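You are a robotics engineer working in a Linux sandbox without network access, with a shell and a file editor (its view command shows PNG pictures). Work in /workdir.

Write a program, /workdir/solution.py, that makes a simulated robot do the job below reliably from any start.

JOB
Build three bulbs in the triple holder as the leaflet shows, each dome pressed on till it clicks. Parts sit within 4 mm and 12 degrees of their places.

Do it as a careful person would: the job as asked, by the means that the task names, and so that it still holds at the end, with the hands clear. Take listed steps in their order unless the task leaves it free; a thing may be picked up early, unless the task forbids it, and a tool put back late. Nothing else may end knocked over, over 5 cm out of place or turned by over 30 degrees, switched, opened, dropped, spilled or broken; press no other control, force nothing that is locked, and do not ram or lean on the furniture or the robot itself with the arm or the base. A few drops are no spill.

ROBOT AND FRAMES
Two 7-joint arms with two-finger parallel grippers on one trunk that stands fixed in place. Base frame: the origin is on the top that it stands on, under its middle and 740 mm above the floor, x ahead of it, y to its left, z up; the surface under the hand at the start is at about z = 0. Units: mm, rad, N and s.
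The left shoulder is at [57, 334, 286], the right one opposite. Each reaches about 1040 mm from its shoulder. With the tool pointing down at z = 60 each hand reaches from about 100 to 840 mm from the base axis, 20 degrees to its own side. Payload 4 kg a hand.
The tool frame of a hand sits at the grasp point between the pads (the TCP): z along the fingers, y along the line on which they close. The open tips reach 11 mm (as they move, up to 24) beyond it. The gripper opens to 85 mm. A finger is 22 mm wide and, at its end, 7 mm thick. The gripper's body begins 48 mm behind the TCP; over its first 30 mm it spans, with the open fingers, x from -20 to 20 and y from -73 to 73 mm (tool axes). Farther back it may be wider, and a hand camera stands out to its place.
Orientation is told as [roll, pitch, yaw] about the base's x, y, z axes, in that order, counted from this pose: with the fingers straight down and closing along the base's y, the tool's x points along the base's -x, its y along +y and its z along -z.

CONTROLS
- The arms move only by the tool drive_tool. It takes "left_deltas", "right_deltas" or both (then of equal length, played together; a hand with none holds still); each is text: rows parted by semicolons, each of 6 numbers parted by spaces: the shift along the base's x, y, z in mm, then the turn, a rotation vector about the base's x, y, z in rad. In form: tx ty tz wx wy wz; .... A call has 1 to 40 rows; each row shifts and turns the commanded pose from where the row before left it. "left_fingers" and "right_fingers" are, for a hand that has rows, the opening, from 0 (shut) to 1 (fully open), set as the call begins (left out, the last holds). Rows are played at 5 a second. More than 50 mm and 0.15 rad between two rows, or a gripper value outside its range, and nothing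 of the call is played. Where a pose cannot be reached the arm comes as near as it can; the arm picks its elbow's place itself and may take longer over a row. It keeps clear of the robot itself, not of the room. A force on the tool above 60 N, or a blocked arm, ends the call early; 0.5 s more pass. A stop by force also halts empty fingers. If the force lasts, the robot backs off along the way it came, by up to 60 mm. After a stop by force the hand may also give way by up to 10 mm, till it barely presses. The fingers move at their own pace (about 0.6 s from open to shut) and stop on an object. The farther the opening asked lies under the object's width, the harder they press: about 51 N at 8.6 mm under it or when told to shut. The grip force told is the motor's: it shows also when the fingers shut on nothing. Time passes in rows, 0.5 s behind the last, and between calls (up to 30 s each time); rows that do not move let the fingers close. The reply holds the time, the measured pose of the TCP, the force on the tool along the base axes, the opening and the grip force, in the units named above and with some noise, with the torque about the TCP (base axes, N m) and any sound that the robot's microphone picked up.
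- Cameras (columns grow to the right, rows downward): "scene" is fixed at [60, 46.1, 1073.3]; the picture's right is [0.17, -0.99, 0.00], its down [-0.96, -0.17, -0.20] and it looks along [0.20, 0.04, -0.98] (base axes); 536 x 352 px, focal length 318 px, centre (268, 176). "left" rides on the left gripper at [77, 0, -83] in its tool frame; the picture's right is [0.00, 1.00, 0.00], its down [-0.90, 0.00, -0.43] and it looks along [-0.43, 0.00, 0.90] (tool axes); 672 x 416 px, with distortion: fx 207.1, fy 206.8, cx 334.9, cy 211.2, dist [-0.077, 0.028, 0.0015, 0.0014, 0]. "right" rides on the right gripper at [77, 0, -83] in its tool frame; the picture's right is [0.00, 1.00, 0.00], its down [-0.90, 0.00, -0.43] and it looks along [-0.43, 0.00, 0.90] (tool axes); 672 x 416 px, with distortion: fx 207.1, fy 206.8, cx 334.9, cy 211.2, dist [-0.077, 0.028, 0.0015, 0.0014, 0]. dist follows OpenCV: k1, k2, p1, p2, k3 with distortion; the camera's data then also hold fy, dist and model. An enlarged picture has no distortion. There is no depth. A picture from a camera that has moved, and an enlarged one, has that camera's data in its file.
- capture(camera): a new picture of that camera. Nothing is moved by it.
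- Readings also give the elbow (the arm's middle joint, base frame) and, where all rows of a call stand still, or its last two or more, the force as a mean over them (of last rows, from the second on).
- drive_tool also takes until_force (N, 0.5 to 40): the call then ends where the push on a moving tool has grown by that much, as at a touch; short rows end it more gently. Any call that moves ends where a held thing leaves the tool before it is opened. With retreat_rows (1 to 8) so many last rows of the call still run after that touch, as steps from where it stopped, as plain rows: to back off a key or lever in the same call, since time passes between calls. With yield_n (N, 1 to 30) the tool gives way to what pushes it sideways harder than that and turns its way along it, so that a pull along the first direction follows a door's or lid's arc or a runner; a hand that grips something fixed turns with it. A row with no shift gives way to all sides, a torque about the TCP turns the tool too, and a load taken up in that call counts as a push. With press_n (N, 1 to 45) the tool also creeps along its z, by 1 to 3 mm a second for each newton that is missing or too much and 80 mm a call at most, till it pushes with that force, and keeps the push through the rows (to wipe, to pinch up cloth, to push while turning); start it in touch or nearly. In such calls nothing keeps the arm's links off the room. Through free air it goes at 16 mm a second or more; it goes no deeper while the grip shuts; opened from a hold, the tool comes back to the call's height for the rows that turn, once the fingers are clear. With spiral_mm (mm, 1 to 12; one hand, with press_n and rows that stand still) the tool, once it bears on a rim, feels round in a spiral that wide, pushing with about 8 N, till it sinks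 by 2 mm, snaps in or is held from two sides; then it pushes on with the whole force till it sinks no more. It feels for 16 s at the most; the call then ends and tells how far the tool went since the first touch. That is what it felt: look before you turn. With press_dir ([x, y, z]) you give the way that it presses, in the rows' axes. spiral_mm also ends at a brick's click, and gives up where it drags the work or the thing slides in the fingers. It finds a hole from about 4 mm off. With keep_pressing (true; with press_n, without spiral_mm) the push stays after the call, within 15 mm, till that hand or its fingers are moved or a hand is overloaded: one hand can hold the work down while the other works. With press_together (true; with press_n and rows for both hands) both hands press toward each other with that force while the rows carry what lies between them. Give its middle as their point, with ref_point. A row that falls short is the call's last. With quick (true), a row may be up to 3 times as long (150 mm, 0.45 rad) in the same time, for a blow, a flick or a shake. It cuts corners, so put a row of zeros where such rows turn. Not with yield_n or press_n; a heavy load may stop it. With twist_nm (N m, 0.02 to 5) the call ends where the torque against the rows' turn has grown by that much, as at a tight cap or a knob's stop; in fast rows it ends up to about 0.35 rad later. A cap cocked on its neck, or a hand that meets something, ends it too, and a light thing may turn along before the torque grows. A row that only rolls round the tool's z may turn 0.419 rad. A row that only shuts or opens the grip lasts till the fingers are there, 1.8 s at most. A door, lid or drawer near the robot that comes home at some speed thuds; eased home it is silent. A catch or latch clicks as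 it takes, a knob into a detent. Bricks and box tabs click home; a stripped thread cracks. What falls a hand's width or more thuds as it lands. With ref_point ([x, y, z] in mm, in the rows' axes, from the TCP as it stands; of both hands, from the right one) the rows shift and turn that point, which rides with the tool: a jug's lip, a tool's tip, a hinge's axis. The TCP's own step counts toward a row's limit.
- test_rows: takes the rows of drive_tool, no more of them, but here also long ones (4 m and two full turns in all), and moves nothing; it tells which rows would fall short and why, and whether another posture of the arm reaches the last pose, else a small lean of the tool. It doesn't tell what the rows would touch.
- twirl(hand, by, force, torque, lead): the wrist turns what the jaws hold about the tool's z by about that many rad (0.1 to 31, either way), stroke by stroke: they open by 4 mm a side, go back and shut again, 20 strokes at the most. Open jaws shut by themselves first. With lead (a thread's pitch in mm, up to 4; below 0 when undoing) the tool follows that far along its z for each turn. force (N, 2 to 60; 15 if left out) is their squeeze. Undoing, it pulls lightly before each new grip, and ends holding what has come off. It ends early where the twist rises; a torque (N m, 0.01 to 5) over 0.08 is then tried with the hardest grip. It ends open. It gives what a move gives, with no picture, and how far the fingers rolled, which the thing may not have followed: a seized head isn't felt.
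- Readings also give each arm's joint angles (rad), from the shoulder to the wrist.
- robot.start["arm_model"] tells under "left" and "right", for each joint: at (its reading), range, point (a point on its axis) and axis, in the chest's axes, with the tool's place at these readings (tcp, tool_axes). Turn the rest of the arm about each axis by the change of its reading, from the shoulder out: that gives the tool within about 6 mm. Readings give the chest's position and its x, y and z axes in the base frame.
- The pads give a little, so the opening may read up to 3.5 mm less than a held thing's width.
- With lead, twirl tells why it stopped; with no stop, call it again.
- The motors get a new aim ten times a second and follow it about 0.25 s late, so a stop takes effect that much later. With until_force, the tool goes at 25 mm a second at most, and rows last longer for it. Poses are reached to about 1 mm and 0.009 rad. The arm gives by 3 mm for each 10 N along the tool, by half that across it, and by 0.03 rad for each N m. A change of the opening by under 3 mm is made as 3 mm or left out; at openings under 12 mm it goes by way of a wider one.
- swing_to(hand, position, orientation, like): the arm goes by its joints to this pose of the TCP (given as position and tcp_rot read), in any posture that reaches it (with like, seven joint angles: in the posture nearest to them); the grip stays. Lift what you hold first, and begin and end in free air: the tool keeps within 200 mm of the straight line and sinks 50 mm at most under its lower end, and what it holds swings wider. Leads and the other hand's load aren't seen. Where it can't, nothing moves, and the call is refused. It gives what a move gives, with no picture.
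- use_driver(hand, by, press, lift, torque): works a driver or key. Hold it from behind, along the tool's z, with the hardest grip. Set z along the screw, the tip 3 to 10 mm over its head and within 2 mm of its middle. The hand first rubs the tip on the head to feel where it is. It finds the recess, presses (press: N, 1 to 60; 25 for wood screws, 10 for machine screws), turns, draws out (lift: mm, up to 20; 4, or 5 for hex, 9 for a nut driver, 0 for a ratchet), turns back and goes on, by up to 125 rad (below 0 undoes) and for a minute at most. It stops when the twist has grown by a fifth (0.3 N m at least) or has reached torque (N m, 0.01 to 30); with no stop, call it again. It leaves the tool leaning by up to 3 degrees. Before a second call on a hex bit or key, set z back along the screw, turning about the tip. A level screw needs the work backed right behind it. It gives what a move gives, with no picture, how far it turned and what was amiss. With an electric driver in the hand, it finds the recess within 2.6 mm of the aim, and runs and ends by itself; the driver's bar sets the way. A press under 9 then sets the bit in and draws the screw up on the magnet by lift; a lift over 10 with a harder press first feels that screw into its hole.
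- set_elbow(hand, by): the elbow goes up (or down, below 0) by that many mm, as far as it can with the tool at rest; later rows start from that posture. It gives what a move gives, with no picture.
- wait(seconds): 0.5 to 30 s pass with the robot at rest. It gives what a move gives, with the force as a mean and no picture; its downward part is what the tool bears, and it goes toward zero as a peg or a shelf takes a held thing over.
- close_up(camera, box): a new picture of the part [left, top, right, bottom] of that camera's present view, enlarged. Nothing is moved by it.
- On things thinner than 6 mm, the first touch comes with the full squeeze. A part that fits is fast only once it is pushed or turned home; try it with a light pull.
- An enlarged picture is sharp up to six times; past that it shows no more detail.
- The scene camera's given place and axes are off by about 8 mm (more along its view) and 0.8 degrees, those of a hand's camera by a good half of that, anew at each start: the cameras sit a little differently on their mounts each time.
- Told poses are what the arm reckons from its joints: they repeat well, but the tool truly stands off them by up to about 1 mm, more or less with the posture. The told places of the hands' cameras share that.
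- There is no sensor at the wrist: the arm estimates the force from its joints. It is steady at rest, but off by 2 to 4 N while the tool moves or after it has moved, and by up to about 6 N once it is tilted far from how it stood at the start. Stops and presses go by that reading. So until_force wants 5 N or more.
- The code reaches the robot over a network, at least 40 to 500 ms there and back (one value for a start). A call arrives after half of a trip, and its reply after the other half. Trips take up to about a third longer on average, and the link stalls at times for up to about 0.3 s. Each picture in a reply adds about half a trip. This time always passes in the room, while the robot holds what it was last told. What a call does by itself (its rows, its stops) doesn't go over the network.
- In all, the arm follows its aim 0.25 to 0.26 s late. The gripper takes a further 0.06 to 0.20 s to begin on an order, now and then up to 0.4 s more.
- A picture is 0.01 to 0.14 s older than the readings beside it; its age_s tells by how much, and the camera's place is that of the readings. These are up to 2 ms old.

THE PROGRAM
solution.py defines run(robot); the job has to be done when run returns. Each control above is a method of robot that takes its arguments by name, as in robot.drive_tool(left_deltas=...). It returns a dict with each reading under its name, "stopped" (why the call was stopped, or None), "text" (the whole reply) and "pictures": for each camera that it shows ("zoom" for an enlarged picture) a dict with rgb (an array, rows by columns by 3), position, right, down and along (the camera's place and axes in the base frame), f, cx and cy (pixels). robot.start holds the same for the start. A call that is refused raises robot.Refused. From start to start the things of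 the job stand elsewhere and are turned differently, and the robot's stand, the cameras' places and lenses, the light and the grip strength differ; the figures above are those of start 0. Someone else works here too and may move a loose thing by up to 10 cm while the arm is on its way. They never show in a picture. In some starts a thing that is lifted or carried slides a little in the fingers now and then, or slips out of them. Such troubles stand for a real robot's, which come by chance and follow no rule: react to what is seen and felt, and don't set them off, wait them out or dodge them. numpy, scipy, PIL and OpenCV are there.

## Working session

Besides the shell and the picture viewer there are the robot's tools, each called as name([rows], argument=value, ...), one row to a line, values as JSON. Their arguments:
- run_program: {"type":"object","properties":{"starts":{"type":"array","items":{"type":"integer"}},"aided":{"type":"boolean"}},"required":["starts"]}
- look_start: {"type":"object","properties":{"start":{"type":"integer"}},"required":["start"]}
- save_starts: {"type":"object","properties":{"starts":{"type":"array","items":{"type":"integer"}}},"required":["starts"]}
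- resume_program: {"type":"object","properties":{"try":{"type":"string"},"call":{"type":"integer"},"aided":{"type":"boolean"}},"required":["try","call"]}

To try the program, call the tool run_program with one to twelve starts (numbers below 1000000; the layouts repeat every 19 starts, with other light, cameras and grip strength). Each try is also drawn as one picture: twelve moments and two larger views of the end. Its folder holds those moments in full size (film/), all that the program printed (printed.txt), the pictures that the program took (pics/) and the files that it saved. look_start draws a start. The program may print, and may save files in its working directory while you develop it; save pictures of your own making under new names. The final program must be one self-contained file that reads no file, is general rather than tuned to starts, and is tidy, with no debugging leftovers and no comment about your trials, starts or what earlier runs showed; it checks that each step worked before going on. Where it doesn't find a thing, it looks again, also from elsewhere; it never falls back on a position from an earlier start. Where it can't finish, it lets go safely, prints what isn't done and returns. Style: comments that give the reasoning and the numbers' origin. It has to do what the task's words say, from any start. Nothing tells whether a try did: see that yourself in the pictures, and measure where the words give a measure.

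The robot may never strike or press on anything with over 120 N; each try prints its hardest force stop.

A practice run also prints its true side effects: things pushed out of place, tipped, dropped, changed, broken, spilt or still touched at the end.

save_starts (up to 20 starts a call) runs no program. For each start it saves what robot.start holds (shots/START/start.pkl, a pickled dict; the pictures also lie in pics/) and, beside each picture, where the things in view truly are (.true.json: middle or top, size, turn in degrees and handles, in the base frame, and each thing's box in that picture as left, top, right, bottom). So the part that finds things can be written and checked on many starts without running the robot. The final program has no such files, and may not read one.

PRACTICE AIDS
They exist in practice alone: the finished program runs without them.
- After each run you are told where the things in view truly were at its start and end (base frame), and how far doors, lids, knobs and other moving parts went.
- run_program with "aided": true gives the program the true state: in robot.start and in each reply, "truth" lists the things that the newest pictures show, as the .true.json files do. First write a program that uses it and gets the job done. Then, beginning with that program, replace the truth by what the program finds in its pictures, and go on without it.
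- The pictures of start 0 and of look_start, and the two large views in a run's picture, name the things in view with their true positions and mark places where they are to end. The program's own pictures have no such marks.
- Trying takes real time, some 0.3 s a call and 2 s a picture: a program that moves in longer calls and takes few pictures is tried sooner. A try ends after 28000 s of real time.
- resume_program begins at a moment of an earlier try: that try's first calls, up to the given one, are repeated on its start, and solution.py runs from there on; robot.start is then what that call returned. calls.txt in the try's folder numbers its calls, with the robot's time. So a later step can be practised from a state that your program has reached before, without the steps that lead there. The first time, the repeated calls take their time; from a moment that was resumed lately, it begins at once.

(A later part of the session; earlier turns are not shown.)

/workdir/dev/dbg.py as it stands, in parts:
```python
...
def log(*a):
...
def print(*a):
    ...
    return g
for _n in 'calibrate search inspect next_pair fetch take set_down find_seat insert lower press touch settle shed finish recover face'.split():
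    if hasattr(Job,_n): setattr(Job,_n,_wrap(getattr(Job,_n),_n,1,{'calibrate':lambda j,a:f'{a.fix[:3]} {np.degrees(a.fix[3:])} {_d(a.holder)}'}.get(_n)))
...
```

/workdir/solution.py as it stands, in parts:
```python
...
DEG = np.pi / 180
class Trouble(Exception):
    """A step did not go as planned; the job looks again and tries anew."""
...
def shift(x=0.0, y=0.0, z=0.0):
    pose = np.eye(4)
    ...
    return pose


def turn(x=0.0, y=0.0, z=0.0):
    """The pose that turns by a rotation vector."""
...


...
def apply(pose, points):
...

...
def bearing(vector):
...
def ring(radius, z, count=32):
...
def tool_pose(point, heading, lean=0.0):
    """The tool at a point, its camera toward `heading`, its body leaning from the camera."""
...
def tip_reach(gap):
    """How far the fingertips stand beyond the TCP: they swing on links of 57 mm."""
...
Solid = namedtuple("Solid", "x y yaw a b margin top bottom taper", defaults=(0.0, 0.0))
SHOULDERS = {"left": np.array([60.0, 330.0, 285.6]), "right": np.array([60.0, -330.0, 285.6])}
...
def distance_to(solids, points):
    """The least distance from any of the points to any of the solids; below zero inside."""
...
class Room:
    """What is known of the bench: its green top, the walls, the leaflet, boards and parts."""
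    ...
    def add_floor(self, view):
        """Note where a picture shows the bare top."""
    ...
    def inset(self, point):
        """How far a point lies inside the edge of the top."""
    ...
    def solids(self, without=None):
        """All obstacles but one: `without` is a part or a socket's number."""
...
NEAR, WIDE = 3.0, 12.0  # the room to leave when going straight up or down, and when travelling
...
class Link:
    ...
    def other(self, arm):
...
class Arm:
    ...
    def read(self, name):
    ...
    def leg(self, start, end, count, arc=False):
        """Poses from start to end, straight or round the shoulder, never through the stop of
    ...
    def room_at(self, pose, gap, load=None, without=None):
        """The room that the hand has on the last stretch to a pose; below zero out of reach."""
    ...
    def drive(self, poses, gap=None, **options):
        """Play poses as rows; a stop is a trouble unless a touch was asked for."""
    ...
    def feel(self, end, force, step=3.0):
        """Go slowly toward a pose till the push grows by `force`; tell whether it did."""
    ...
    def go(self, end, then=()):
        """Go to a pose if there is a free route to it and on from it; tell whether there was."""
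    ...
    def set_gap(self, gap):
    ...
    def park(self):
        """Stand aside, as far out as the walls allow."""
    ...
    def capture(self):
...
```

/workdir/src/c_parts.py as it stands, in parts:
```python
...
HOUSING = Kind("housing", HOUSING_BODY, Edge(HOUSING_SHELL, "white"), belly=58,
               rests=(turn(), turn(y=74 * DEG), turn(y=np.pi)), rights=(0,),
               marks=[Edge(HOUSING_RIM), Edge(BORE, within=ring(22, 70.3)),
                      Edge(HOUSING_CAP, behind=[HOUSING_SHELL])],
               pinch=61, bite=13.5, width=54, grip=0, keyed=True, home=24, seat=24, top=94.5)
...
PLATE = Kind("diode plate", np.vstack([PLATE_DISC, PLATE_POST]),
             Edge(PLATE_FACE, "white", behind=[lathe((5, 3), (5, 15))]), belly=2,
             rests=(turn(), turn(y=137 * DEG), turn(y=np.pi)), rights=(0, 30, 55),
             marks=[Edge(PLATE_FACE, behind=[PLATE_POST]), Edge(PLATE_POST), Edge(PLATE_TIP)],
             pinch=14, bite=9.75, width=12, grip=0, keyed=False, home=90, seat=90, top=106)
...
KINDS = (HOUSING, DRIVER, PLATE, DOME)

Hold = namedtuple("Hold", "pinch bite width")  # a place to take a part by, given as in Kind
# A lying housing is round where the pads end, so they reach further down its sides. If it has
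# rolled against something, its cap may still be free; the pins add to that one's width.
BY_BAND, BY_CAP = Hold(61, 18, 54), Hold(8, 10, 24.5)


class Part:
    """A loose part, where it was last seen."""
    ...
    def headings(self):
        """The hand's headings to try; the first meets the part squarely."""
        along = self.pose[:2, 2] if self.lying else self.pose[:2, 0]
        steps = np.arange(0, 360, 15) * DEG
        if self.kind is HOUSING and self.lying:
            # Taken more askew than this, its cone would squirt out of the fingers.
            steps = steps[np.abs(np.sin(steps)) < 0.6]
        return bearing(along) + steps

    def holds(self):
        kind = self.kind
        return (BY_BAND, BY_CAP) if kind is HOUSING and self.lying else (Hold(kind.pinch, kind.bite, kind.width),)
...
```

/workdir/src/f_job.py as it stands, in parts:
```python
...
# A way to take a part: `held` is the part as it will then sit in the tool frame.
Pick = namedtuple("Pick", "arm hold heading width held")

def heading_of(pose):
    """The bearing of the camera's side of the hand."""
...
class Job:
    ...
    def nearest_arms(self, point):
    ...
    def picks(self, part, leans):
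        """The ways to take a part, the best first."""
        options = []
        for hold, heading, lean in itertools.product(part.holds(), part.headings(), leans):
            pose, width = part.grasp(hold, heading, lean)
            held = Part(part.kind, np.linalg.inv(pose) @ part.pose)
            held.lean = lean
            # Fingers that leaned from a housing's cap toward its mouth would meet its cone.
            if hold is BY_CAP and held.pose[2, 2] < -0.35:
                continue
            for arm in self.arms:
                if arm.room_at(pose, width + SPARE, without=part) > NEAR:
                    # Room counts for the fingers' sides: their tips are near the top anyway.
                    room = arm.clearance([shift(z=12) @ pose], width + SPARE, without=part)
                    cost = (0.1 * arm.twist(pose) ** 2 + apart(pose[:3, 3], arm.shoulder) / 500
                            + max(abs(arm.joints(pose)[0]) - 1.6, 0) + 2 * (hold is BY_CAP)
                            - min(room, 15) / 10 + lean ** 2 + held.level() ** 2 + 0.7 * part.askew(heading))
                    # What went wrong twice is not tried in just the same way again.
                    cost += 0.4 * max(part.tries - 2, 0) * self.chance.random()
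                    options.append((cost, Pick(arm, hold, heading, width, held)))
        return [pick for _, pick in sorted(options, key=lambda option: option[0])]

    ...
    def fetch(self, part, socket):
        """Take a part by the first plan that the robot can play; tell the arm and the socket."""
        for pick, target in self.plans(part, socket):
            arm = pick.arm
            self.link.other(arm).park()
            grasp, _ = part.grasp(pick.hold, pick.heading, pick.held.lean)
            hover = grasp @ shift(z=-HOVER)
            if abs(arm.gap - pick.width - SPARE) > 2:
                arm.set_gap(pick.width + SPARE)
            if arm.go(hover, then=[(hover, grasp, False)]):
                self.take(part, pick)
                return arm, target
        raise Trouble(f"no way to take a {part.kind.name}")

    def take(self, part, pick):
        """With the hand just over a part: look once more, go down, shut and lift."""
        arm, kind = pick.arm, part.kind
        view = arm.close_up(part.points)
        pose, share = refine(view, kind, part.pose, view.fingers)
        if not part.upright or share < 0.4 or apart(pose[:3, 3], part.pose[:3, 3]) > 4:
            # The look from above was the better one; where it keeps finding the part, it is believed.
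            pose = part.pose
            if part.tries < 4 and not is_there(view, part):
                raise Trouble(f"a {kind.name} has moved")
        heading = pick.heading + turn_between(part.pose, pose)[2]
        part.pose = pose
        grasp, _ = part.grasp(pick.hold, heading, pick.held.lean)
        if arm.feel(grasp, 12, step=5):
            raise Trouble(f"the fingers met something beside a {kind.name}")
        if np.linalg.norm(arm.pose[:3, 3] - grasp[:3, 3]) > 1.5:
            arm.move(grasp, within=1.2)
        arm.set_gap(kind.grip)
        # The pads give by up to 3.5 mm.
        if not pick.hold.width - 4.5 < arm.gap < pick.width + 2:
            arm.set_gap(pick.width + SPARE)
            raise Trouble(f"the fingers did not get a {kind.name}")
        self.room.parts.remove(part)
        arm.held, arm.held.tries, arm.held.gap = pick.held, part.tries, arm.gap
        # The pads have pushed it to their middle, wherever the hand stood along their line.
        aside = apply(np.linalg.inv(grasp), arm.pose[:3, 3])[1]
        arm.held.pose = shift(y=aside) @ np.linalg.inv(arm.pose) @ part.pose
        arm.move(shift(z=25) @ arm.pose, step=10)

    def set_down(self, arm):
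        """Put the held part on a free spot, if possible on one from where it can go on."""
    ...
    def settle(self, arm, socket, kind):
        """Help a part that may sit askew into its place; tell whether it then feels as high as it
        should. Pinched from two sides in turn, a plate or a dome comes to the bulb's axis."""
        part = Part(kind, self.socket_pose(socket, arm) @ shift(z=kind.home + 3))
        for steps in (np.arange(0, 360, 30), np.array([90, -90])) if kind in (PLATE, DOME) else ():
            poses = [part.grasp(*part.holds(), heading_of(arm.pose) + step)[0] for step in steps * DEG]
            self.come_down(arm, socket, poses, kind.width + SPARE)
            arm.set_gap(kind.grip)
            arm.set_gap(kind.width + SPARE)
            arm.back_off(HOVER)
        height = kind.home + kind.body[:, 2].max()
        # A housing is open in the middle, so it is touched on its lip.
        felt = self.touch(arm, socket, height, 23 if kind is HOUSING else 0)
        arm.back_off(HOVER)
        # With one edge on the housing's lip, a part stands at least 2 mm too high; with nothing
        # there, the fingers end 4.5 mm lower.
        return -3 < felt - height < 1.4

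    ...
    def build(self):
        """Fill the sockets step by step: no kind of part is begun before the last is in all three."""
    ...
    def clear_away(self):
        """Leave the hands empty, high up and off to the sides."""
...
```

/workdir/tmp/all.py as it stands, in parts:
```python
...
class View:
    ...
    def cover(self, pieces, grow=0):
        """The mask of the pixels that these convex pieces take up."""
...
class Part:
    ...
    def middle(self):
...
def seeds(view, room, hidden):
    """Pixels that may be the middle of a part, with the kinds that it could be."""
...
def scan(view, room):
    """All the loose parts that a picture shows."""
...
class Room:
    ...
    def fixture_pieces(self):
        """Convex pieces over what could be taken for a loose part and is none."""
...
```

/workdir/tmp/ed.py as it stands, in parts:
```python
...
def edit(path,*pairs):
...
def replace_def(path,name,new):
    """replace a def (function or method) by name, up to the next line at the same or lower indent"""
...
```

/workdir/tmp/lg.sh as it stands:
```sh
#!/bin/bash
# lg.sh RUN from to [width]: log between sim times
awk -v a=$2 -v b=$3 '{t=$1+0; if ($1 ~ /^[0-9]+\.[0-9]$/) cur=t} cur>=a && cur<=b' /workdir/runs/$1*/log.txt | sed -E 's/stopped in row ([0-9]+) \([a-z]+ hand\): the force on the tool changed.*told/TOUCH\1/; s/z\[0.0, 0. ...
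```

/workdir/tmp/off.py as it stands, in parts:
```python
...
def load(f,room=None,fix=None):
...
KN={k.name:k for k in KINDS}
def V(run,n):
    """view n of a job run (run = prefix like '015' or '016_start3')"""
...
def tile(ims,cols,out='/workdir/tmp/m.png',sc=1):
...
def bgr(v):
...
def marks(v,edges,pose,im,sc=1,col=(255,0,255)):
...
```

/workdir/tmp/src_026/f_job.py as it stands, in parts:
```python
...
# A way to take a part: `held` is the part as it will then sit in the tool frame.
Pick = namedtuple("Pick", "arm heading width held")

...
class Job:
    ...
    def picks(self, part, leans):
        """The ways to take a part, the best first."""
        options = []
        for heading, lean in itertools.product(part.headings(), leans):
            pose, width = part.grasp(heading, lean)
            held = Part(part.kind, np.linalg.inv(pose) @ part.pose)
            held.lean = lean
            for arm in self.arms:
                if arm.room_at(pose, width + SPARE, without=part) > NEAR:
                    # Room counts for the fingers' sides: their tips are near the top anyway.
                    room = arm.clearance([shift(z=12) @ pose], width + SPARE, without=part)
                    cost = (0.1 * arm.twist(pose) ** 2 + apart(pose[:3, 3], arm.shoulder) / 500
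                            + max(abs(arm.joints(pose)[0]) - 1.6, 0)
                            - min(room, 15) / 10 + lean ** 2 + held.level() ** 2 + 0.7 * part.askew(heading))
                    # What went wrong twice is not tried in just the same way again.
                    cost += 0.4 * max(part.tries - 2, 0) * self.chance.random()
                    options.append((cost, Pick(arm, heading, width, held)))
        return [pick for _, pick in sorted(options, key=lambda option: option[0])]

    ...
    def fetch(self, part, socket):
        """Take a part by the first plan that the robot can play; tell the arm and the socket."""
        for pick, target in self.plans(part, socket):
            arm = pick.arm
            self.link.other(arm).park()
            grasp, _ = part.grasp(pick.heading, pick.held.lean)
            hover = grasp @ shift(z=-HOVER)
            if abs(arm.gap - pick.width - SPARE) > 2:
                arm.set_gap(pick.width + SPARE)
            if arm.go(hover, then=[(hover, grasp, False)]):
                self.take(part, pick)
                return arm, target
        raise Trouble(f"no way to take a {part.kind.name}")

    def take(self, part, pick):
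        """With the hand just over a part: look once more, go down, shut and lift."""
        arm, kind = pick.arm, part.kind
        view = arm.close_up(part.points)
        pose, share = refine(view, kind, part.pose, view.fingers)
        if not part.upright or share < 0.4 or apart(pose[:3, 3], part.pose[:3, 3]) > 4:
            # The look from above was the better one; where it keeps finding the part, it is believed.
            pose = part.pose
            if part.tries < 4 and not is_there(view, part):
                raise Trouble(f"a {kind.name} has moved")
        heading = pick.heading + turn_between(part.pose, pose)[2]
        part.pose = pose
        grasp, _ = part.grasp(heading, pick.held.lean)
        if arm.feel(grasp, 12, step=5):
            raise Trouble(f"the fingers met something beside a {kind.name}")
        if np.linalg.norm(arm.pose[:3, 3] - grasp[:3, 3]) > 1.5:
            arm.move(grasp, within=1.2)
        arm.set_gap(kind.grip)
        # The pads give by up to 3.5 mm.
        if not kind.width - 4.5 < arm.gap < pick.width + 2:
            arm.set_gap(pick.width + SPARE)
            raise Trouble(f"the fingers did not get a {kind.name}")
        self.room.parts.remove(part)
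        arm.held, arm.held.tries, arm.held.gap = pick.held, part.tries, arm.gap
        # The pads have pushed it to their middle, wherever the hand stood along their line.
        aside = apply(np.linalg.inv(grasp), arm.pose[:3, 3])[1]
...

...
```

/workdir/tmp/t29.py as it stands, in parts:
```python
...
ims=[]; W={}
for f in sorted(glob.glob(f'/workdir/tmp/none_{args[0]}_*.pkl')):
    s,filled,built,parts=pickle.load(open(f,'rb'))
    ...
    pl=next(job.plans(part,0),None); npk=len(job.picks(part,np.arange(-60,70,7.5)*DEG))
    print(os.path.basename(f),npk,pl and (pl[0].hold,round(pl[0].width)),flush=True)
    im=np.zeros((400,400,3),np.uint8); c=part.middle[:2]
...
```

View /workdir/tmp/m.png

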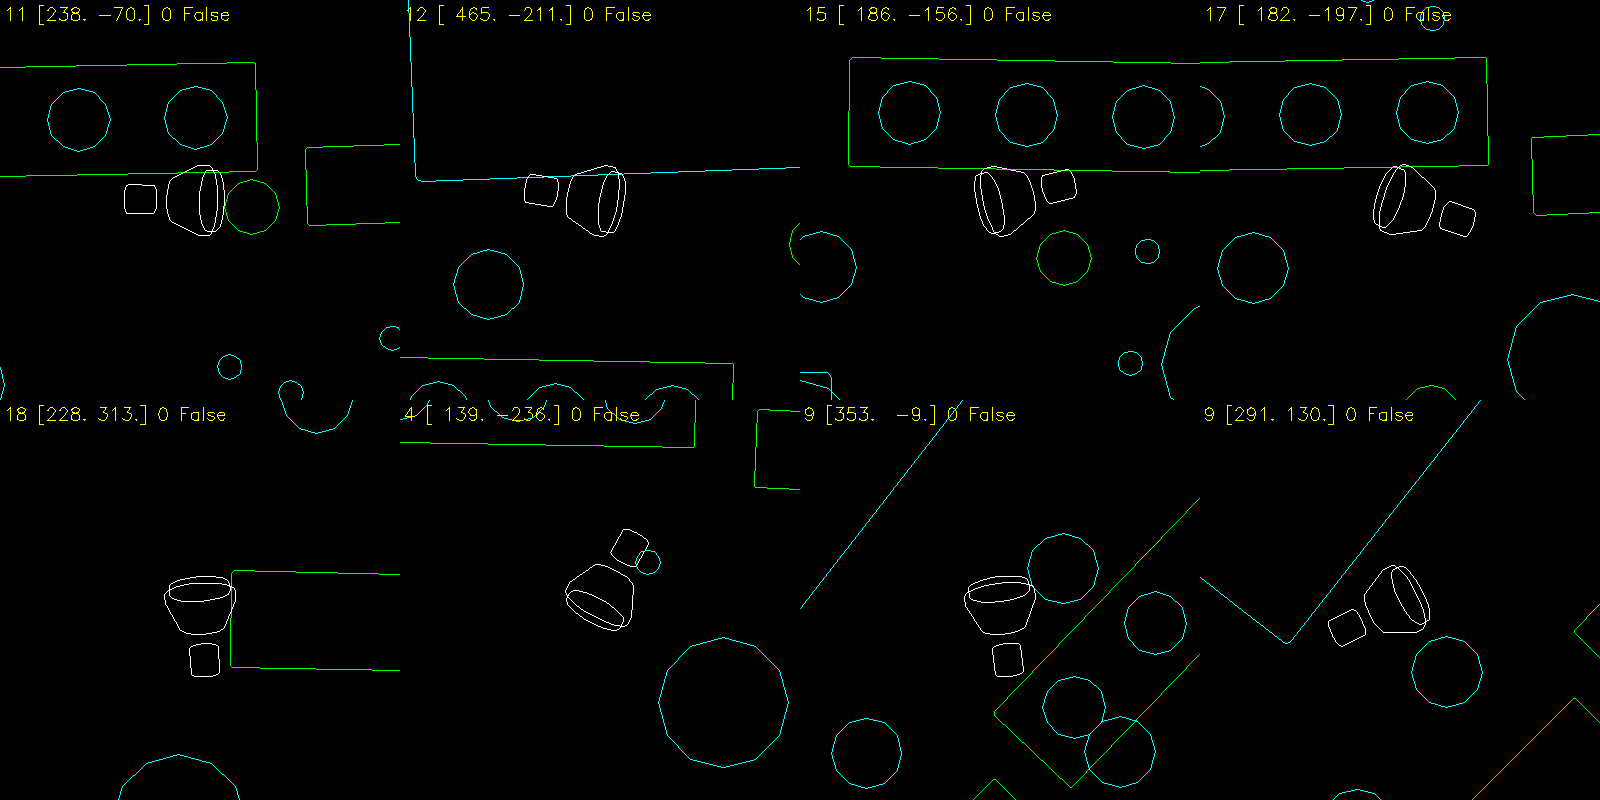

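```bash
cd /workdir && cp -r src tmp/src_cap && python - <<'E'
exec(open('tmp/ed.py').read())
# back to the single hold
edit('c_parts.py',
'''
Hold = namedtuple("Hold", "pinch bite width")  # a place to take a part by, given as in Kind
# A lying housing is round where the pads end, so they reach further down its sides. If it has
# rolled against something, its cap may still be free; the pins add to that one's width.
BY_BAND, BY_CAP = Hold(61, 18, 54), Hold(8, 10, 24.5)
''','')
replace_def('c_parts.py','holds','')
edit('c_parts.py','''        return bearing(along) + steps


    def askew''','''        return bearing(along) + steps

    def askew''')
replace_def('c_parts.py','grasp','''
    def grasp(self, heading, lean=0.0):
        """The tool's pose for taking the part, and the part's width between the pads there."""
        kind, points = self.kind, self.points
        # An overturned plate has to be taken by its rim; a standing one by its post, over the disc.
        point = self.middle if kind is PLATE and not self.upright else apply(self.pose, [0, 0, kind.pinch])
        floor = points[:, 2].min() + (4 if kind is PLATE and self.upright else 1.5)
        # The more a finger leans, the nearer to its lower corner it has to take a low thing.
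        corner = 11 * np.clip(lean / (45 * DEG), -1, 1)
        # A lying housing is round where the pads end, so they reach further down its sides.
        bite = 18 if kind is HOUSING and self.lying else kind.bite
        point[2] = max(point[2] - bite, floor + (11 - abs(corner)) * abs(np.sin(lean)))
        x, y, z = apply(turn(z=-heading), points - point).T
        between = y[(np.abs(x) < 12) & (z > 0)]
        width = np.ptp(between)
        return (tool_pose(point, heading, lean) @ shift(corner, width / 2 - between.max(), -tip_reach(width)),
                width)
''')
edit('f_job.py',
'Pick = namedtuple("Pick", "arm hold heading width held")','Pick = namedtuple("Pick", "arm heading width held")',
'''        for hold, heading, lean in itertools.product(part.holds(), part.headings(), leans):
            pose, width = part.grasp(hold, heading, lean)
            held = Part(part.kind, np.linalg.inv(pose) @ part.pose)
            held.lean = lean
            # Fingers that leaned from a housing's cap toward its mouth would meet its cone.
            if hold is BY_CAP and held.pose[2, 2] < -0.35:
                continue
''','''        for heading, lean in itertools.product(part.headings(), leans):
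            pose, width = part.grasp(heading, lean)
            held = Part(part.kind, np.linalg.inv(pose) @ part.pose)
            held.lean = lean
''',
' + 2 * (hold is BY_CAP)','',
'Pick(arm, hold, heading, width, held)','Pick(arm, heading, width, held)',
'part.grasp(pick.hold, pick.heading, pick.held.lean)','part.grasp(pick.heading, pick.held.lean)',
'part.grasp(pick.hold, heading, pick.held.lean)','part.grasp(heading, pick.held.lean)',
'if not pick.hold.width - 4.5 < arm.gap','if not kind.width - 4.5 < arm.gap',
'part.grasp(*part.holds(), heading_of(arm.pose) + step)','part.grasp(heading_of(arm.pose) + step)',
'''                return arm, target
        raise Trouble(f"no way to take a {part.kind.name}")
''','''                return arm, target
        if part.lying:
            self.draw_clear(part)
        raise Trouble(f"there was no room to take a {part.kind.name}")

    def strokes(self, part):
        """The ways to draw a lying part toward more room: an arm, and its first and last pose."""
        points, others = part.points, self.room.solids(part)
        top = points[points[:, 2] > points[:, 2].max() - 1].mean(0) + [0, 0, tip_reach(0)]

        def room(way):
            moved = points + 25 * way
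            return min(distance_to(others, moved), self.room.inset(moved.mean(0)) - 40)

        for way in sorted(ring(1, 0, 12), key=room, reverse=True)[:3]:
            for arm, heading in itertools.product(self.nearest_arms(top), (bearing(way), bearing(-way))):
                # What rolls goes half as far as the fingertips, so it passes from their front to their back.
                first, last = (tool_pose(top + along * way, heading) for along in (-8, 28))
                if min(arm.room_at(pose, 0, without=part) for pose in (first, last)) > NEAR:
                    yield arm, first, last

    def draw_clear(self, part):
        """Roll or draw a part away from what it lies against, lightly, under the shut fingertips."""
        for arm, first, last in self.strokes(part):
            self.link.other(arm).park()
            arm.set_gap(0)
            hover = shift(z=20) @ first
            if arm.go(hover, then=[(hover, first, False), (first, last, False)]):
                if arm.feel(shift(z=-5) @ first, 6, step=2.5):
                    arm.drive(arm.leg(first, last, 12), press_n=5)
                    part.pose = shift(*0.7 * (last - first)[:3, 3]) @ part.pose
                return
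''')
edit('../dev/dbg.py',"settle shed finish","settle shed draw_clear finish")
E
sed -i 's/r=.cap. if pk.hold is BY_CAP else .up./r="up"/' tmp/t28.py
sed -i 's/pl and (pl\[0\].hold,round(pl\[0\].width))/[(a.side,round(np.degrees(bearing(l[:3,3]-f[:3,3])))) for a,f,l in job.strokes(part)][:4]/; s/print(os.path.basename(f),/print(os.path.basename(f_),/; s/^for f in/for f_ in/; s/open(f,/open(f_,/' tmp/t29.py; python tmp/t29.py ho
cat > tmp/mkres.py <<'E'
# mkres.py RUN VIEW f0 f1 f2 [extra dev files]: build solution.py that resumes the job from the state at that view
exec(open('/workdir/tmp/off.py').read())
import base64,zlib,subprocess
run,n=sys.argv[1],int(sys.argv[2]); filled=list(map(int,sys.argv[3:6]))
v=V(run,n); r=v.d['room']; arms={}
for k in range(n+1):
    d=pickle.load(open(f'/workdir/runs/{run}/v{k:03d}.pkl','rb')); arms[d['side']]=dict(fix=d['fix'],holder=d['holder'],cast=d['cast'])
k=n
while any(a['holder'] is None for a in arms.values()):
    k+=1; d=pickle.load(open(f'/workdir/runs/{run}/v{k:03d}.pkl','rb')); arms[d['side']]=dict(fix=d['fix'],holder=d['holder'],cast=d['cast'])
room=Room()
for k in range(9):
    w=V(run,k); w.arm.fix=arms[w.arm.side]['fix']; room.add_floor(w)
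st=dict(room=r,green=np.packbits(room.green),arms=arms,filled=filled)
blob=base64.b64encode(zlib.compress(pickle.dumps(st))).decode()
open('/workdir/dev/res.py','w').write(f'''
import base64,zlib
def _restore(robot):
    st=pickle.loads(zlib.decompress(base64.b64decode("{blob}")))
    robot.start['pictures']={{s:robot.capture(camera=s)['pictures'][s] for s in SHOULDERS}}
    job=Job(robot); room=job.room; r=st['room']; KN={{k.name:k for k in KINDS}}
    room.green=np.unpackbits(st['green'])[:room.green.size].reshape(room.green.shape)>0
    room.outline=r['outline']; room.leaflet=Solid(*r['leaflet']); room.boards=[Solid(*b) for b in r['boards']]
    room.holder=r['holder']; room.built=r['built']; room.parts=[Part(KN[k],p) for k,p in r['parts']]; job.filled=st['filled']
    for p in room.parts: p.trust=0.3
    for a in job.arms: a.__dict__.update(st['arms'][a.side])
    return job
def _scenario(job): job.build()
def run(robot):
    job=_restore(robot)
    try: _scenario(job)
    except Trouble as t: print('Stopped',t)
    except Exception: log(traceback.format_exc()); raise
    job.clear_away(); print('filled',job.filled)
''')
subprocess.run(['/workdir/build.sh','dev/res.py']+sys.argv[6:])
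t=v.d['readings']['clock']; print('clock',t,[l.strip() for l in open(f'/workdir/runs/{run}/calls.txt') if l[0].isdigit() and abs(float(l.split()[1])-t)<0.6])
E
cat > dev/sc_h.py <<'E'
def _scenario(job):
    global KINDS
    job.remainder=lambda:''
    d=job.deliver
    def deliver(kind):
        if kind is not HOUSING: raise SystemError
        d(kind)
    job.deliver=deliver
    try: job.build()
    except SystemError: pass
E
grep -n " V[0-9]* " runs/026_start28/log.txt | sed -n 38,50p; python tmp/mkres.py 026_start28 42 1 1 0 dev/sc_h.py
```

```text
none_ho_11_4.pkl 0 [('right', 150), ('right', 150), ('left', 150), ('left', 150)]
none_ho_12_7.pkl 0 [('left', -150), ('left', 180), ('right', 150)]
none_ho_15_8.pkl 0 [('left', 120), ('left', 150), ('left', 150), ('left', 90)]
none_ho_17_5.pkl 0 [('left', 180), ('left', 180), ('left', -150), ('left', 150)]
none_ho_18_3.pkl 0 [('right', 90), ('right', 60), ('right', 120), ('right', 120)]
none_ho_4_1.pkl 0 []
none_ho_9_1.pkl 0 [('right', 90), ('right', 90), ('left', 90), ('left', 90)]
none_ho_9_5.pkl 0 [('left', -60), ('right', -60), ('right', -60), ('left', -30)]
304:  191.6   find_seat V33 right 0 arr(416, 672)
320:  206.3   V34 right f 602
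321:  206.3   is_home V34 housing P[ 398.86 -187.76    0.  ]h134.9z[0.0, 0.0, 1.0]
331:  216.6   V35 left f 429
332:  216.6   V36 left f 207
346:  216.6   pocket V35 P[333.42  56.97   0.  ]h0.0z[0.0, 0.0, 1.0]
353:  221.3     V37 left f 856
362:  231.1   V38 left f 344
363:  231.1   measure_held V38 <housing [0.1 0.  9. ] yaw -165 zz -1.00 s1.00 t0.00 o0>
365:  231.1   find_seat V38 left 1 arr(416, 672)
381:  246.2   V39 left f 603
382:  246.2   is_home V39 housing P[ 335.92 -123.75    0.  ]h134.9z[0.0, 0.0, 1.0]
393:  256.2   V40 right f 504
clock 264.1 ['177 264.1 s drive_tool', '178 264.2 s capture']
```

resume_program(try="026_start28", call=178)

```text
start 28: the program ran to its end; ended at 513 s after 184 calls; force stops 0; side effects: none; picture: runs/031_start28/film.png
truly, at the start (base frame, mm): bulb housing middle [237.0, -101.0, 35.0], turned 102.0 degrees; lamp driver middle [320.0, -354.0, 19.0], turned 143.0 degrees; diode plate middle [408.0, -460.0, 8.0], turned -122.0 degrees; bulb housing middle [378.0, -57.0, 35.0], turned 127.0 degrees; lamp driver middle [670.0, -245.0, 19.0], turned -144.0 degrees; diode plate middle [662.0, -100.0, 8.0], turned 66.0 degrees; bulb housing middle [333.0, 57.0, 35.0], turned -73.0 degrees; lamp driver middle [572.0, -134.0, 19.0], turned -77.0 degrees; diode plate middle [533.0, -522.0, 8.0], turned 105.0 degrees; bulb dome middle [310.0, -268.0, 16.0], turned 175.0 degrees; bulb dome middle [236.0, 94.0, 16.0], turned -118.0 degrees; bulb dome middle [119.0, 163.0, 16.0], turned -28.0 degrees; leaflet middle [492.0, 154.0, 133.0], turned -39.0 degrees; driver board block middle [495.0, -354.0, 9.0], turned -45.0 degrees
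truly, at the end (base frame, mm): bulb housing middle [273.0, -60.0, 59.0], turned -45.0 degrees; lamp driver middle [320.0, -354.0, 19.0], turned 143.0 degrees; diode plate middle [408.0, -460.0, 8.0], turned -122.0 degrees; bulb housing middle [399.0, -187.0, 59.0], turned 135.0 degrees; lamp driver middle [670.0, -245.0, 19.0], turned -144.0 degrees; diode plate middle [662.0, -100.0, 8.0], turned 66.0 degrees; bulb housing middle [336.0, -124.0, 59.0], turned -45.0 degrees; lamp driver middle [572.0, -134.0, 19.0], turned -77.0 degrees; diode plate middle [533.0, -522.0, 8.0], turned 105.0 degrees; bulb dome middle [310.0, -268.0, 16.0], turned 175.0 degrees; bulb dome middle [236.0, 94.0, 16.0], turned -118.0 degrees; bulb dome middle [119.0, 163.0, 16.0], turned -28.0 degrees; leaflet middle [492.0, 154.0, 133.0], turned -39.0 degrees
277 Trying again: a housing has moved.
292 Trying again: a housing has moved.
309 Trying again: a housing has moved.
331 Trying again: the fingers did not get a housing.
356 Trying again: the fingers met something beside a housing.
371 Trying again: a housing is not where it was.
512 filled [1, 1, 1]
```

```bash
cd /workdir && tmp/lg.sh 031_start28 260 400 190 | grep -v "^ *<\(dome\|driver\|diode\)" | head -150; cat tmp/show.py
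```

```text
  264.2 next_pair housing
  264.2   -> (<housing [182.  -71.7  26.6] yaw 23 zz 0.28 s1.00 t0.30 o0>, 2)
  264.2 inspect <housing [182.  -71.7  26.6] yaw 23 zz 0.28 s1.00 t0.30 o0>
  264.2   face [182.01, -71.662, 26.561] 215.00
  266.0     . drive l 1  [360.0, 249.7, 410.5] F [-2.1, 0.4, 0.2] g 66.8 q3 0.084 ez 707   
  267.9     . drive r 5  [182.0, -148.3, 131.9] F [-1.7, -0.9, 0.6] g 66.8 q3 -0.487 ez 703   
  267.9     -> right
  267.9   V2 right f 501
  267.9   V3 right f 207
  267.9   note_parts (V2, V3)
  267.9     -> None 
                    <housing [170.2 -70.6  26.6] yaw 143 zz 0.28 s0.31 t0.54 o0>
  267.9   -> <housing [170.2 -70.6  26.6] yaw 143 zz 0.28 s0.31 t0.54 o0>
  267.9 fetch <housing [170.2 -70.6  26.6] yaw 143 zz 0.28 s0.31 t0.54 o0> 2
  272.5   . drive r 3 {'fingers': 0.76} [182.0, -148.6, 132.1] F [-1.5, -0.9, 0.8] g 64.0 q3 -0.487 ez 703   
  273.8   . drive r 2  [181.8, -149.0, 170.3] F [-0.4, 0.4, -1.2] g 64.0 q3 -0.497 ez 707   
  275.6   . drive r 6  [159.3, -45.4, 168.9] F [-0.4, 0.2, 0.0] g 64.0 q3 -0.52 ez 643   
  277.1   . drive r 3  [158.6, -47.3, 66.3] F [-0.9, 0.1, 0.0] g 64.0 q3 -0.452 ez 592   
  277.1   take <housing [170.2 -70.6  26.6] yaw 143 zz 0.28 s0.31 t0.54 o0> Pick(right h473 l-30 w51.2)
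  277.1     V4 right f 849
  277.1     !! a housing has moved
  277.1   !! a housing has moved
  277.1 PRINT Trying again: a housing has moved.
  277.1 recover
  279.0   . drive r 5  [151.2, -28.6, 101.3] F [-2.3, -2.7, 0.0] g 64.0 q3 -0.48 ez 606   
  279.0   face [158.6, -47.3, 0.0] 300 (right, left)
  280.8     . drive r 4  [151.2, -28.2, 209.9] F [-2.2, 0.4, 0.2] g 64.0 q3 -0.536 ez 650   
  282.4     . drive r 5  [167.7, -62.0, 216.3] F [-0.5, -1.2, 0.2] g 64.0 q3 -0.627 ez 705   
  282.4     -> right
  282.4   V5 right f 207
  282.4   note_parts (V5)
  282.4     -> None 
                    <housing [170.2 -70.6  26.6] yaw 143 zz 0.28 s0.31 t0.54 o0>
  282.4 next_pair housing
  282.4   -> (<housing [170.2 -70.6  26.6] yaw 143 zz 0.28 s0.31 t0.54 o0>, 2)
  282.4 inspect <housing [170.2 -70.6  26.6] yaw 143 zz 0.28 s0.31 t0.54 o0>
  282.4   face [170.205, -70.577, 26.561] 215.00
  284.8     . drive r 5  [169.4, -148.5, 132.3] F [-1.6, -0.1, -1.2] g 64.0 q3 -0.503 ez 704   
  284.8     -> right
  284.8   V6 right f 501
  284.8   V7 right f 207
  284.8   note_parts (V6, V7)
  284.8     -> None 
                    <housing [169.7 -71.2  26.6] yaw 141 zz 0.28 s0.31 t0.54 o0>
  284.8   -> <housing [169.7 -71.2  26.6] yaw 141 zz 0.28 s0.31 t0.54 o0>
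  284.8 fetch <housing [169.7 -71.2  26.6] yaw 141 zz 0.28 s0.31 t0.54 o0> 2
  289.2   . drive r 2  [169.3, -148.1, 170.4] F [-0.7, -1.1, -0.2] g 64.0 q3 -0.51 ez 707   
  291.1   . drive r 6  [159.9, -46.0, 169.2] F [-1.8, -0.6, 0.9] g 64.0 q3 -0.564 ez 639   
  292.4   . drive r 3  [159.1, -47.0, 65.3] F [-1.2, -1.1, 1.4] g 64.0 q3 -0.489 ez 588   
  292.4   take <housing [169.7 -71.2  26.6] yaw 141 zz 0.28 s0.31 t0.54 o0> Pick(right h471 l-30 w51.2)
  292.4     V8 right f 845
  292.4     !! a housing has moved
  292.4   !! a housing has moved
  292.4 PRINT Trying again: a housing has moved.
  292.4 recover
  294.4   . drive r 5  [151.8, -28.3, 100.6] F [-1.6, 0.2, 0.2] g 64.0 q3 -0.518 ez 601   
  295.9   . set_e r 1 {'by': 18.03} [152.1, -28.6, 100.5] F [-2.0, -0.5, 0.3] g 64.0 q3 -0.216 ez 616   
  295.9   face [159.1, -47.0, 0.0] 300 (right, left)
  297.8     . drive r 4  [151.2, -28.5, 210.3] F [-0.6, 0.2, 0.8] g 64.0 q3 -0.258 ez 658   
  299.5     . drive r 5  [168.1, -61.9, 216.8] F [-0.7, -0.4, -0.8] g 64.0 q3 -0.29 ez 705   
  299.5     -> right
  299.5   V9 right f 207
  299.5   note_parts (V9)
  299.5     -> None 
                    <housing [169.7 -71.2  26.6] yaw 141 zz 0.28 s0.31 t0.54 o0>
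  299.5 next_pair housing
  299.5   -> (<housing [169.7 -71.2  26.6] yaw 141 zz 0.28 s0.31 t0.54 o0>, 2)
  299.5 inspect <housing [169.7 -71.2  26.6] yaw 141 zz 0.28 s0.31 t0.54 o0>
  299.5   face [169.734, -71.194, 26.561] 215.00
  301.8     . drive r 5  [169.6, -148.6, 131.2] F [-1.0, -0.8, -1.1] g 64.0 q3 -0.192 ez 704   
  301.8     -> right
  301.8   V10 right f 501
  301.8   V11 right f 207
  301.8   note_parts (V10, V11)
  301.8     -> None 
                    <housing [170.  -71.   26.6] yaw 142 zz 0.28 s0.31 t0.55 o0>
  301.8   -> <housing [170.  -71.   26.6] yaw 142 zz 0.28 s0.31 t0.55 o0>
  301.8 fetch <housing [170.  -71.   26.6] yaw 142 zz 0.28 s0.31 t0.55 o0> 2
  305.9   . drive r 2  [169.7, -148.2, 170.4] F [-0.7, 0.2, -0.8] g 64.0 q3 -0.194 ez 707   
  307.9   . drive r 6  [159.2, -46.4, 169.6] F [0.1, -0.7, 0.9] g 64.0 q3 -0.307 ez 650   
  309.3   . drive r 3  [159.4, -47.3, 65.5] F [0.3, -0.4, -0.9] g 64.0 q3 -0.265 ez 600   
  309.3   take <housing [170.  -71.   26.6] yaw 142 zz 0.28 s0.31 t0.55 o0> Pick(right h472 l-30 w51.2)
  309.3     V12 right f 846
  309.3     !! a housing has moved
  309.3   !! a housing has moved
  309.3 PRINT Trying again: a housing has moved.
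  309.3 recover
  311.3   . drive r 5  [152.3, -28.2, 100.7] F [-1.9, -1.0, -0.7] g 64.0 q3 -0.293 ez 613   
  311.3   face [159.4, -47.3, 0.0] 300 (right, left)
  313.1     . drive r 4  [152.0, -28.2, 210.3] F [-0.5, 0.3, -0.4] g 64.0 q3 -0.339 ez 656   
  314.7     . drive r 5  [168.7, -62.9, 215.7] F [0.6, 0.2, -0.2] g 64.0 q3 -0.379 ez 705   
  314.7     -> right
  314.7   V13 right f 207
  314.7   note_parts (V13)
  314.7     -> None 
                    <housing [170.  -71.   26.6] yaw 142 zz 0.28 s0.31 t0.55 o0>
  314.7 next_pair housing
  314.7   -> (<housing [170.  -71.   26.6] yaw 142 zz 0.28 s0.31 t0.55 o0>, 2)
  314.7 inspect <housing [170.  -71.   26.6] yaw 142 zz 0.28 s0.31 t0.55 o0>
  314.7   face [169.997, -70.98, 26.561] 215.00
  317.0     . drive r 5  [169.2, -147.4, 132.7] F [-0.8, -0.3, -1.3] g 64.0 q3 -0.279 ez 704   
  317.0     -> right
  317.0   V14 right f 507
  317.0   V15 right f 207
  317.0   note_parts (V14, V15)
  317.0     -> None 
                    <housing [170.2 -70.7  26.6] yaw 142 zz 0.28 s0.33 t0.58 o0>
  317.0   -> <housing [170.2 -70.7  26.6] yaw 142 zz 0.28 s0.33 t0.58 o0>
  317.0 fetch <housing [170.2 -70.7  26.6] yaw 142 zz 0.28 s0.33 t0.58 o0> 2
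  321.1   . drive r 2  [169.1, -148.0, 170.2] F [-0.1, 0.7, 0.4] g 64.0 q3 -0.281 ez 707   
  323.0   . drive r 6  [160.5, -45.4, 169.6] F [0.7, -1.6, 1.3] g 64.0 q3 -0.417 ez 647   
  324.4   . drive r 3  [159.2, -46.8, 66.3] F [-0.2, -0.9, 0.0] g 64.0 q3 -0.361 ez 597   
  324.4   take <housing [170.2 -70.7  26.6] yaw 142 zz 0.28 s0.33 t0.58 o0> Pick(right h472 l-30 w51.2)
  324.4     V16 right f 849
  327.1     . drive r 9 {'until_force': 12} [165.3, -64.6, 34.5] F [-4.2, 1.4, 8.9] g 64.8 q3 -0.335 ez 582   
  328.0     . drive r 1  [166.4, -65.5, 32.2] F [-4.8, -1.2, 13.4] g 65.2 q3 -0.326 ez 580   
  329.4     . drive r 3 {'fingers': 0.0} [167.3, -65.5, 27.7] F [0.8, 0.1, -0.3] g 0.0 q3 -0.319 ez 578   
  331.3     . drive r 3 {'fingers': 0.76} [167.3, -65.5, 27.7] F [0.7, 0.1, -0.3] g 64.3 q3 -0.319 ez 578   
  331.3     !! the fingers did not get a housing
  331.3   !! the fingers did not get a housing
  331.3 PRINT Trying again: the fingers did not get a housing.
  331.3 recover
  333.0   . drive r 5  [160.2, -46.8, 62.2] F [-0.5, -1.4, 0.8] g 64.3 q3 -0.356 ez 595   
  333.0   face [167.3, -65.5, 0.0] 300 (right, left)
  334.7     . drive r 4  [160.3, -46.6, 170.5] F [-1.6, -0.8, -1.2] g 64.3 q3 -0.422 ez 648   
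  336.9     . drive r 7  [167.0, -142.8, 366.8] F [-0.3, 0.2, -1.1] g 64.3 q3 -0.178 ez 695   
  336.9     -> right
  336.9   V17 right f 207
  336.9   note_parts (V17)
  336.9     -> None 
                    <housing [ 204.  -118.6   26.6] yaw 121 zz 0.28 s0.40 t0.28 o0> cpu0.3
  336.9 next_pair housing
  336.9   -> (<housing [ 204.  -118.6   26.6] yaw 121 zz 0.28 s0.40 t0.28 o0>, 2)
  336.9 inspect <housing [ 204.  -118.6   26.6] yaw 121 zz 0.28 s0.40 t0.28 o0>
  336.9   face [203.962, -118.607, 26.561] 215.00
  340.0     . drive r 8  [242.1, -185.3, 131.2] F [-0.6, -1.2, 0.4] g 64.3 q3 0.028 ez 702   
  340.0     -> right
  340.0   V18 right f 504
  340.0   V19 right f 207
  340.0   note_parts (V18, V19)
  340.0     -> None 
                    <housing [ 203.  -128.9   26.6] yaw -121 zz 0.28 s0.39 t0.67 o0>
  340.0   -> <housing [ 203.  -128.9   26.6] yaw -121 zz 0.28 s0.39 t0.67 o0>
  340.0 fetch <housing [ 203.  -128.9   26.6] yaw -121 zz 0.28 s0.39 t0.67 o0> 2
  344.9   . drive r 12  [260.4, -368.0, 271.0] F [0.3, -0.6, -0.8] g 64.3 q3 0.368 ez 695   
  348.1   . drive r 12  [279.7, -549.3, 410.1] F [0.8, -0.3, -0.5] g 64.3 q3 0.656 ez 707   
  350.6   . drive l 8  [273.1, 47.1, 249.6] F [-1.9, 1.4, 1.2] g 66.8 q3 -0.339 ez 692   
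  352.8   . drive l 8  [187.6, -155.3, 90.4] F [0.1, 0.8, 0.5] g 66.8 q3 -0.436 ez 534   
  353.7   . drive l 1  [192.9, -147.0, 68.7] F [-0.8, 0.2, -1.0] g 66.8 q3 -0.429 ez 530   
  353.7   take <housing [ 203.  -128.9   26.6] yaw -121 zz 0.28 s0.39 t0.67 o0> Pick(left h-121 l-22 w54.2)
exec(open('/workdir/tmp/off.py').read())
run=sys.argv[1]; ns=[int(a) for a in sys.argv[2:]]
cols=1 if len(ns)==1 else 2 if len(ns)<=4 else 3 if len(ns)<=9 else 4
tile([bgr(V(run,n)) for n in ns],cols,sc=min(1,1600/672/cols))
```

```bash
cd /workdir && cat > tmp/t30.py <<'E'
exec(open('/workdir/tmp/off.py').read())
ims=[]
for a in sys.argv[1:]:
    run,n=a.split(':'); v=V(run,int(n)); room=v.room
    hidden=v.robot|v.cover(room.fixture_pieces(),grow=2)
    im=bgr(v); w=cv2.cvtColor((v.white*255).astype(np.uint8),cv2.COLOR_GRAY2BGR); w[hidden]//=2; w[hidden,2]=120
    for seed,kinds in seeds(v,room,hidden):
        cv2.circle(w,tuple(seed.astype(int).tolist()),3,(0,0,255),-1)
    for p in scan(v,room):
        print(a,p.kind.name,p.middle.round(1),round(bearing(p.pose[:2,0])/DEG),p.pose[2,2].round(2),round(p.score,2))
        marks(v,[p.kind.edge],p.pose,im)
    ims+=[im,w]
tile(ims,4,sc=0.6)
E
python tmp/t30.py 031_start28:2 026_start28:27 031_start28:18 026_start28:24 031_start28:5 031_start28:3
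```

```text
031_start28:2 housing [170.2 -70.6  26.6] 143 0.28 0.31
026_start28:27 housing [181.6 -71.8  26.6] 24 0.28 0.52
031_start28:18 housing [ 203.  -128.9   26.6] -121 0.28 0.39
026_start28:24 housing [181.6 -72.   26.6] 25 0.28 0.58
031_start28:5 dome [236.2  94.5  11. ] 0 1.0 0.55
031_start28:5 housing [171.2 -70.7  26.6] 143 0.28 0.36
031_start28:5 dome [ 310.3 -269.4   11. ] 0 1.0 0.7
```

View /workdir/tmp/m.png

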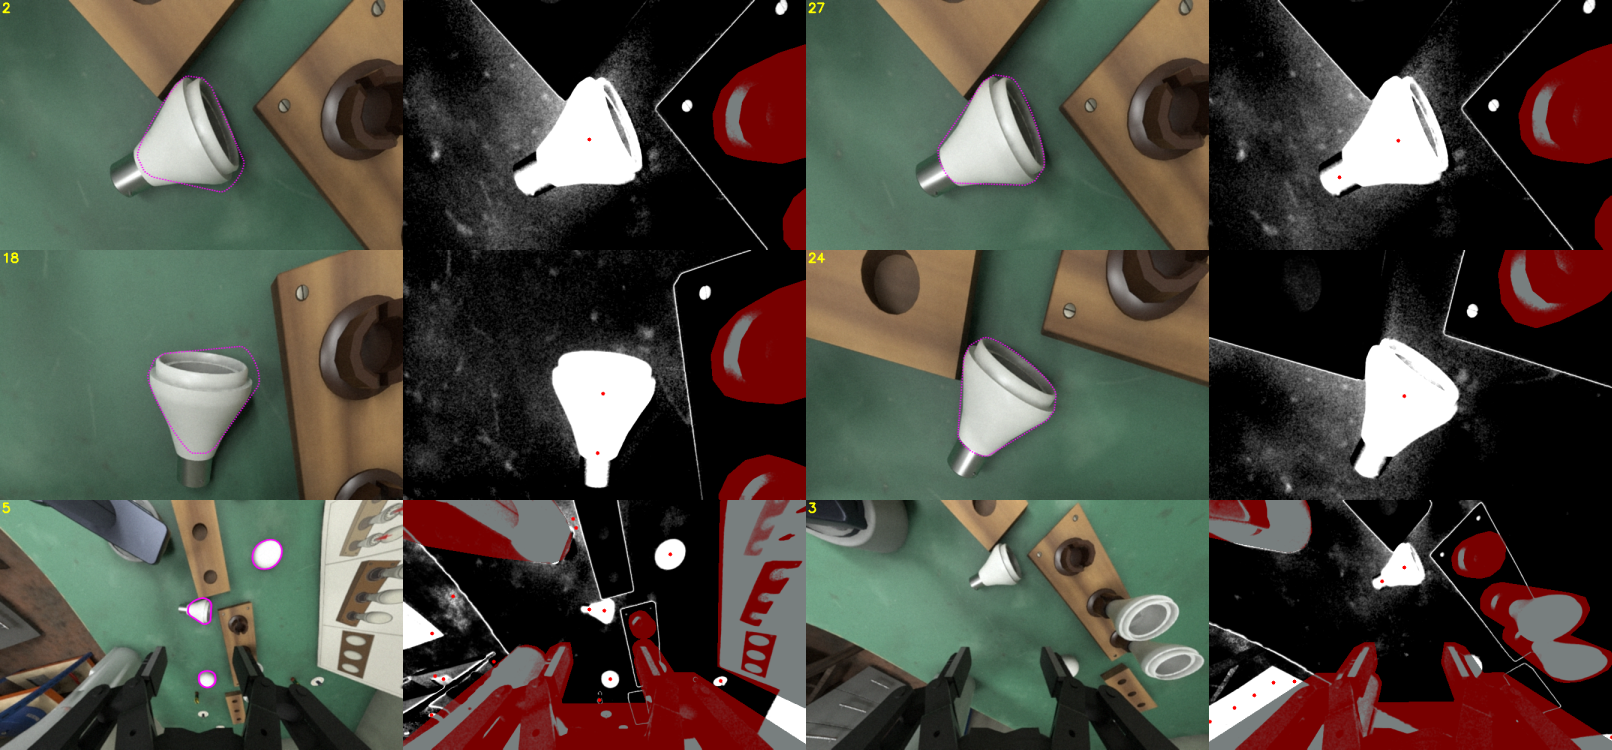

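```bash
cd /workdir && for r in 020_start53 022_start53 023_start35 023_start29 026_start29 031_start28; do echo == $r; grep -E "^ *[0-9.]+ +(take|-> ) *<housing.*zz 0.28|set_down" runs/$r/log.txt | cut -c1-120 | head -8; done; grep -E "<driver.*zz -?0\.[0-8]" runs/02*/log.txt runs/01[789]*/log.txt | grep -E "take|-> <" | cut -c1-150 | head -20
```

```text
== 020_start53
  244.1   -> <housing [122.2  41.7  26.6] yaw -78 zz 0.28 s0.69 t1.18 o0>  cpu0.6
  253.2   take <housing [122.2  41.7  26.6] yaw -78 zz 0.28 s0.69 t1.18 o0> Pick(left h-78 l-45 w54.2)
  260.9   -> <housing [122.1  42.   26.6] yaw -78 zz 0.28 s0.70 t1.18 o0>  cpu0.5
  269.8   take <housing [122.1  42.   26.6] yaw -78 zz 0.28 s0.70 t1.18 o0> Pick(left h-78 l-45 w54.2)
  277.6   -> <housing [122.4  41.8  26.6] yaw -78 zz 0.28 s0.70 t1.19 o0>  cpu0.5
  285.0   take <housing [122.4  41.8  26.6] yaw -78 zz 0.28 s0.70 t1.19 o0> Pick(left h-78 l-45 w54.2)
  291.7   -> <housing [122.1  41.9  26.6] yaw -78 zz 0.28 s0.69 t1.17 o0>  cpu0.6
  299.6   take <housing [122.1  41.9  26.6] yaw -78 zz 0.28 s0.69 t1.17 o0> Pick(left h-78 l-45 w54.2)
== 022_start53
  246.7   -> <housing [  60.6 -112.5   26.6] yaw -4 zz 0.28 s0.65 t1.10 o0>  cpu0.7
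  272.5   take <housing [  60.6 -112.5   26.6] yaw -4 zz 0.28 s0.65 t1.10 o0> Pick(right h176 l30 w54.2)
  278.1 set_down right
  360.0 set_down right
  450.2 set_down right
  520.1 set_down right
  714.0 set_down right
== 023_start35
  204.4   -> <housing [  74.4 -122.6   26.6] yaw -22 zz 0.28 s0.38 t0.63 o0>  cpu0.6
  226.7   take <housing [  74.4 -122.6   26.6] yaw -22 zz 0.28 s0.38 t0.63 o0> Pick(right h158 l45 w54.2)
  250.4   -> <housing [  64.4 -123.3   26.6] yaw -144 zz 0.28 s0.50 t0.85 o0>  cpu0.5
  256.9   take <housing [  64.4 -123.3   26.6] yaw -144 zz 0.28 s0.50 t0.85 o0> Pick(left h-144 l-30 w54.2)
  263.2 set_down left
  332.3 set_down left
  537.5 set_down right
  699.2 set_down right
== 023_start29
  273.0   -> <housing [ 19.6 220.7  26.6] yaw -22 zz 0.28 s0.69 t1.24 o0>  cpu0.4
  295.9   take <housing [ 19.6 220.7  26.6] yaw -22 zz 0.28 s0.69 t1.24 o0> Pick(left h-22 l-45 w54.2)
== 026_start29
  278.1   -> <housing [398.9 172.5  26.6] yaw -164 zz 0.28 s0.63 t1.09 o0>  cpu0.5
  285.8   take <housing [398.9 172.5  26.6] yaw -164 zz 0.28 s0.63 t1.09 o0> Pick(left h16 l38 w54.2)
  292.7 set_down left
  406.3 set_down left
  528.1 set_down right
  625.9 set_down right
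== 031_start28
  267.9   -> <housing [170.2 -70.6  26.6] yaw 143 zz 0.28 s0.31 t0.54 o0>  cpu0.4
  277.1   take <housing [170.2 -70.6  26.6] yaw 143 zz 0.28 s0.31 t0.54 o0> Pick(right h473 l-30 w51.2)
  284.8   -> <housing [169.7 -71.2  26.6] yaw 141 zz 0.28 s0.31 t0.54 o0>  cpu0.3
  292.4   take <housing [169.7 -71.2  26.6] yaw 141 zz 0.28 s0.31 t0.54 o0> Pick(right h471 l-30 w51.2)
  301.8   -> <housing [170.  -71.   26.6] yaw 142 zz 0.28 s0.31 t0.55 o0>  cpu0.3
  309.3   take <housing [170.  -71.   26.6] yaw 142 zz 0.28 s0.31 t0.55 o0> Pick(right h472 l-30 w51.2)
  317.0   -> <housing [170.2 -70.7  26.6] yaw 142 zz 0.28 s0.33 t0.58 o0>  cpu0.3
  324.4   take <housing [170.2 -70.7  26.6] yaw 142 zz 0.28 s0.33 t0.58 o0> Pick(right h472 l-30 w51.2)
runs/023_start28/log.txt:  449.2   -> <driver [ 247.4 -308.2    5. ] yaw -60 zz 0.00 s1.00 t1.59 o1>  cpu0.4
runs/023_start28/log.txt:  466.4   take <driver [ 247.4 -308.2    5. ] yaw -60 zz 0.00 s1.00 t1.59 o1> Pick(right h75 l52 w29.0)
runs/023_start28/log.txt:  490.2   -> <driver [ 250.8 -281.8    5. ] yaw -39 zz 0.00 s0.96 t1.53 o1>  cpu0.5
runs/023_start28/log.txt:  502.1   take <driver [ 250.8 -281.8    5. ] yaw -39 zz 0.00 s0.96 t1.53 o1> Pick(left h-129 l-15 w16.0)
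runs/023_start28/log.txt:  525.9   -> <driver [331.4  59.2   5. ] yaw 29 zz 0.00 s1.00 t1.69 o1>  cpu0.4
runs/023_start28/log.txt:  530.9   take <driver [331.4  59.2   5. ] yaw 29 zz 0.00 s1.00 t1.69 o1> Pick(left h-61 l-22 w16.0)
```

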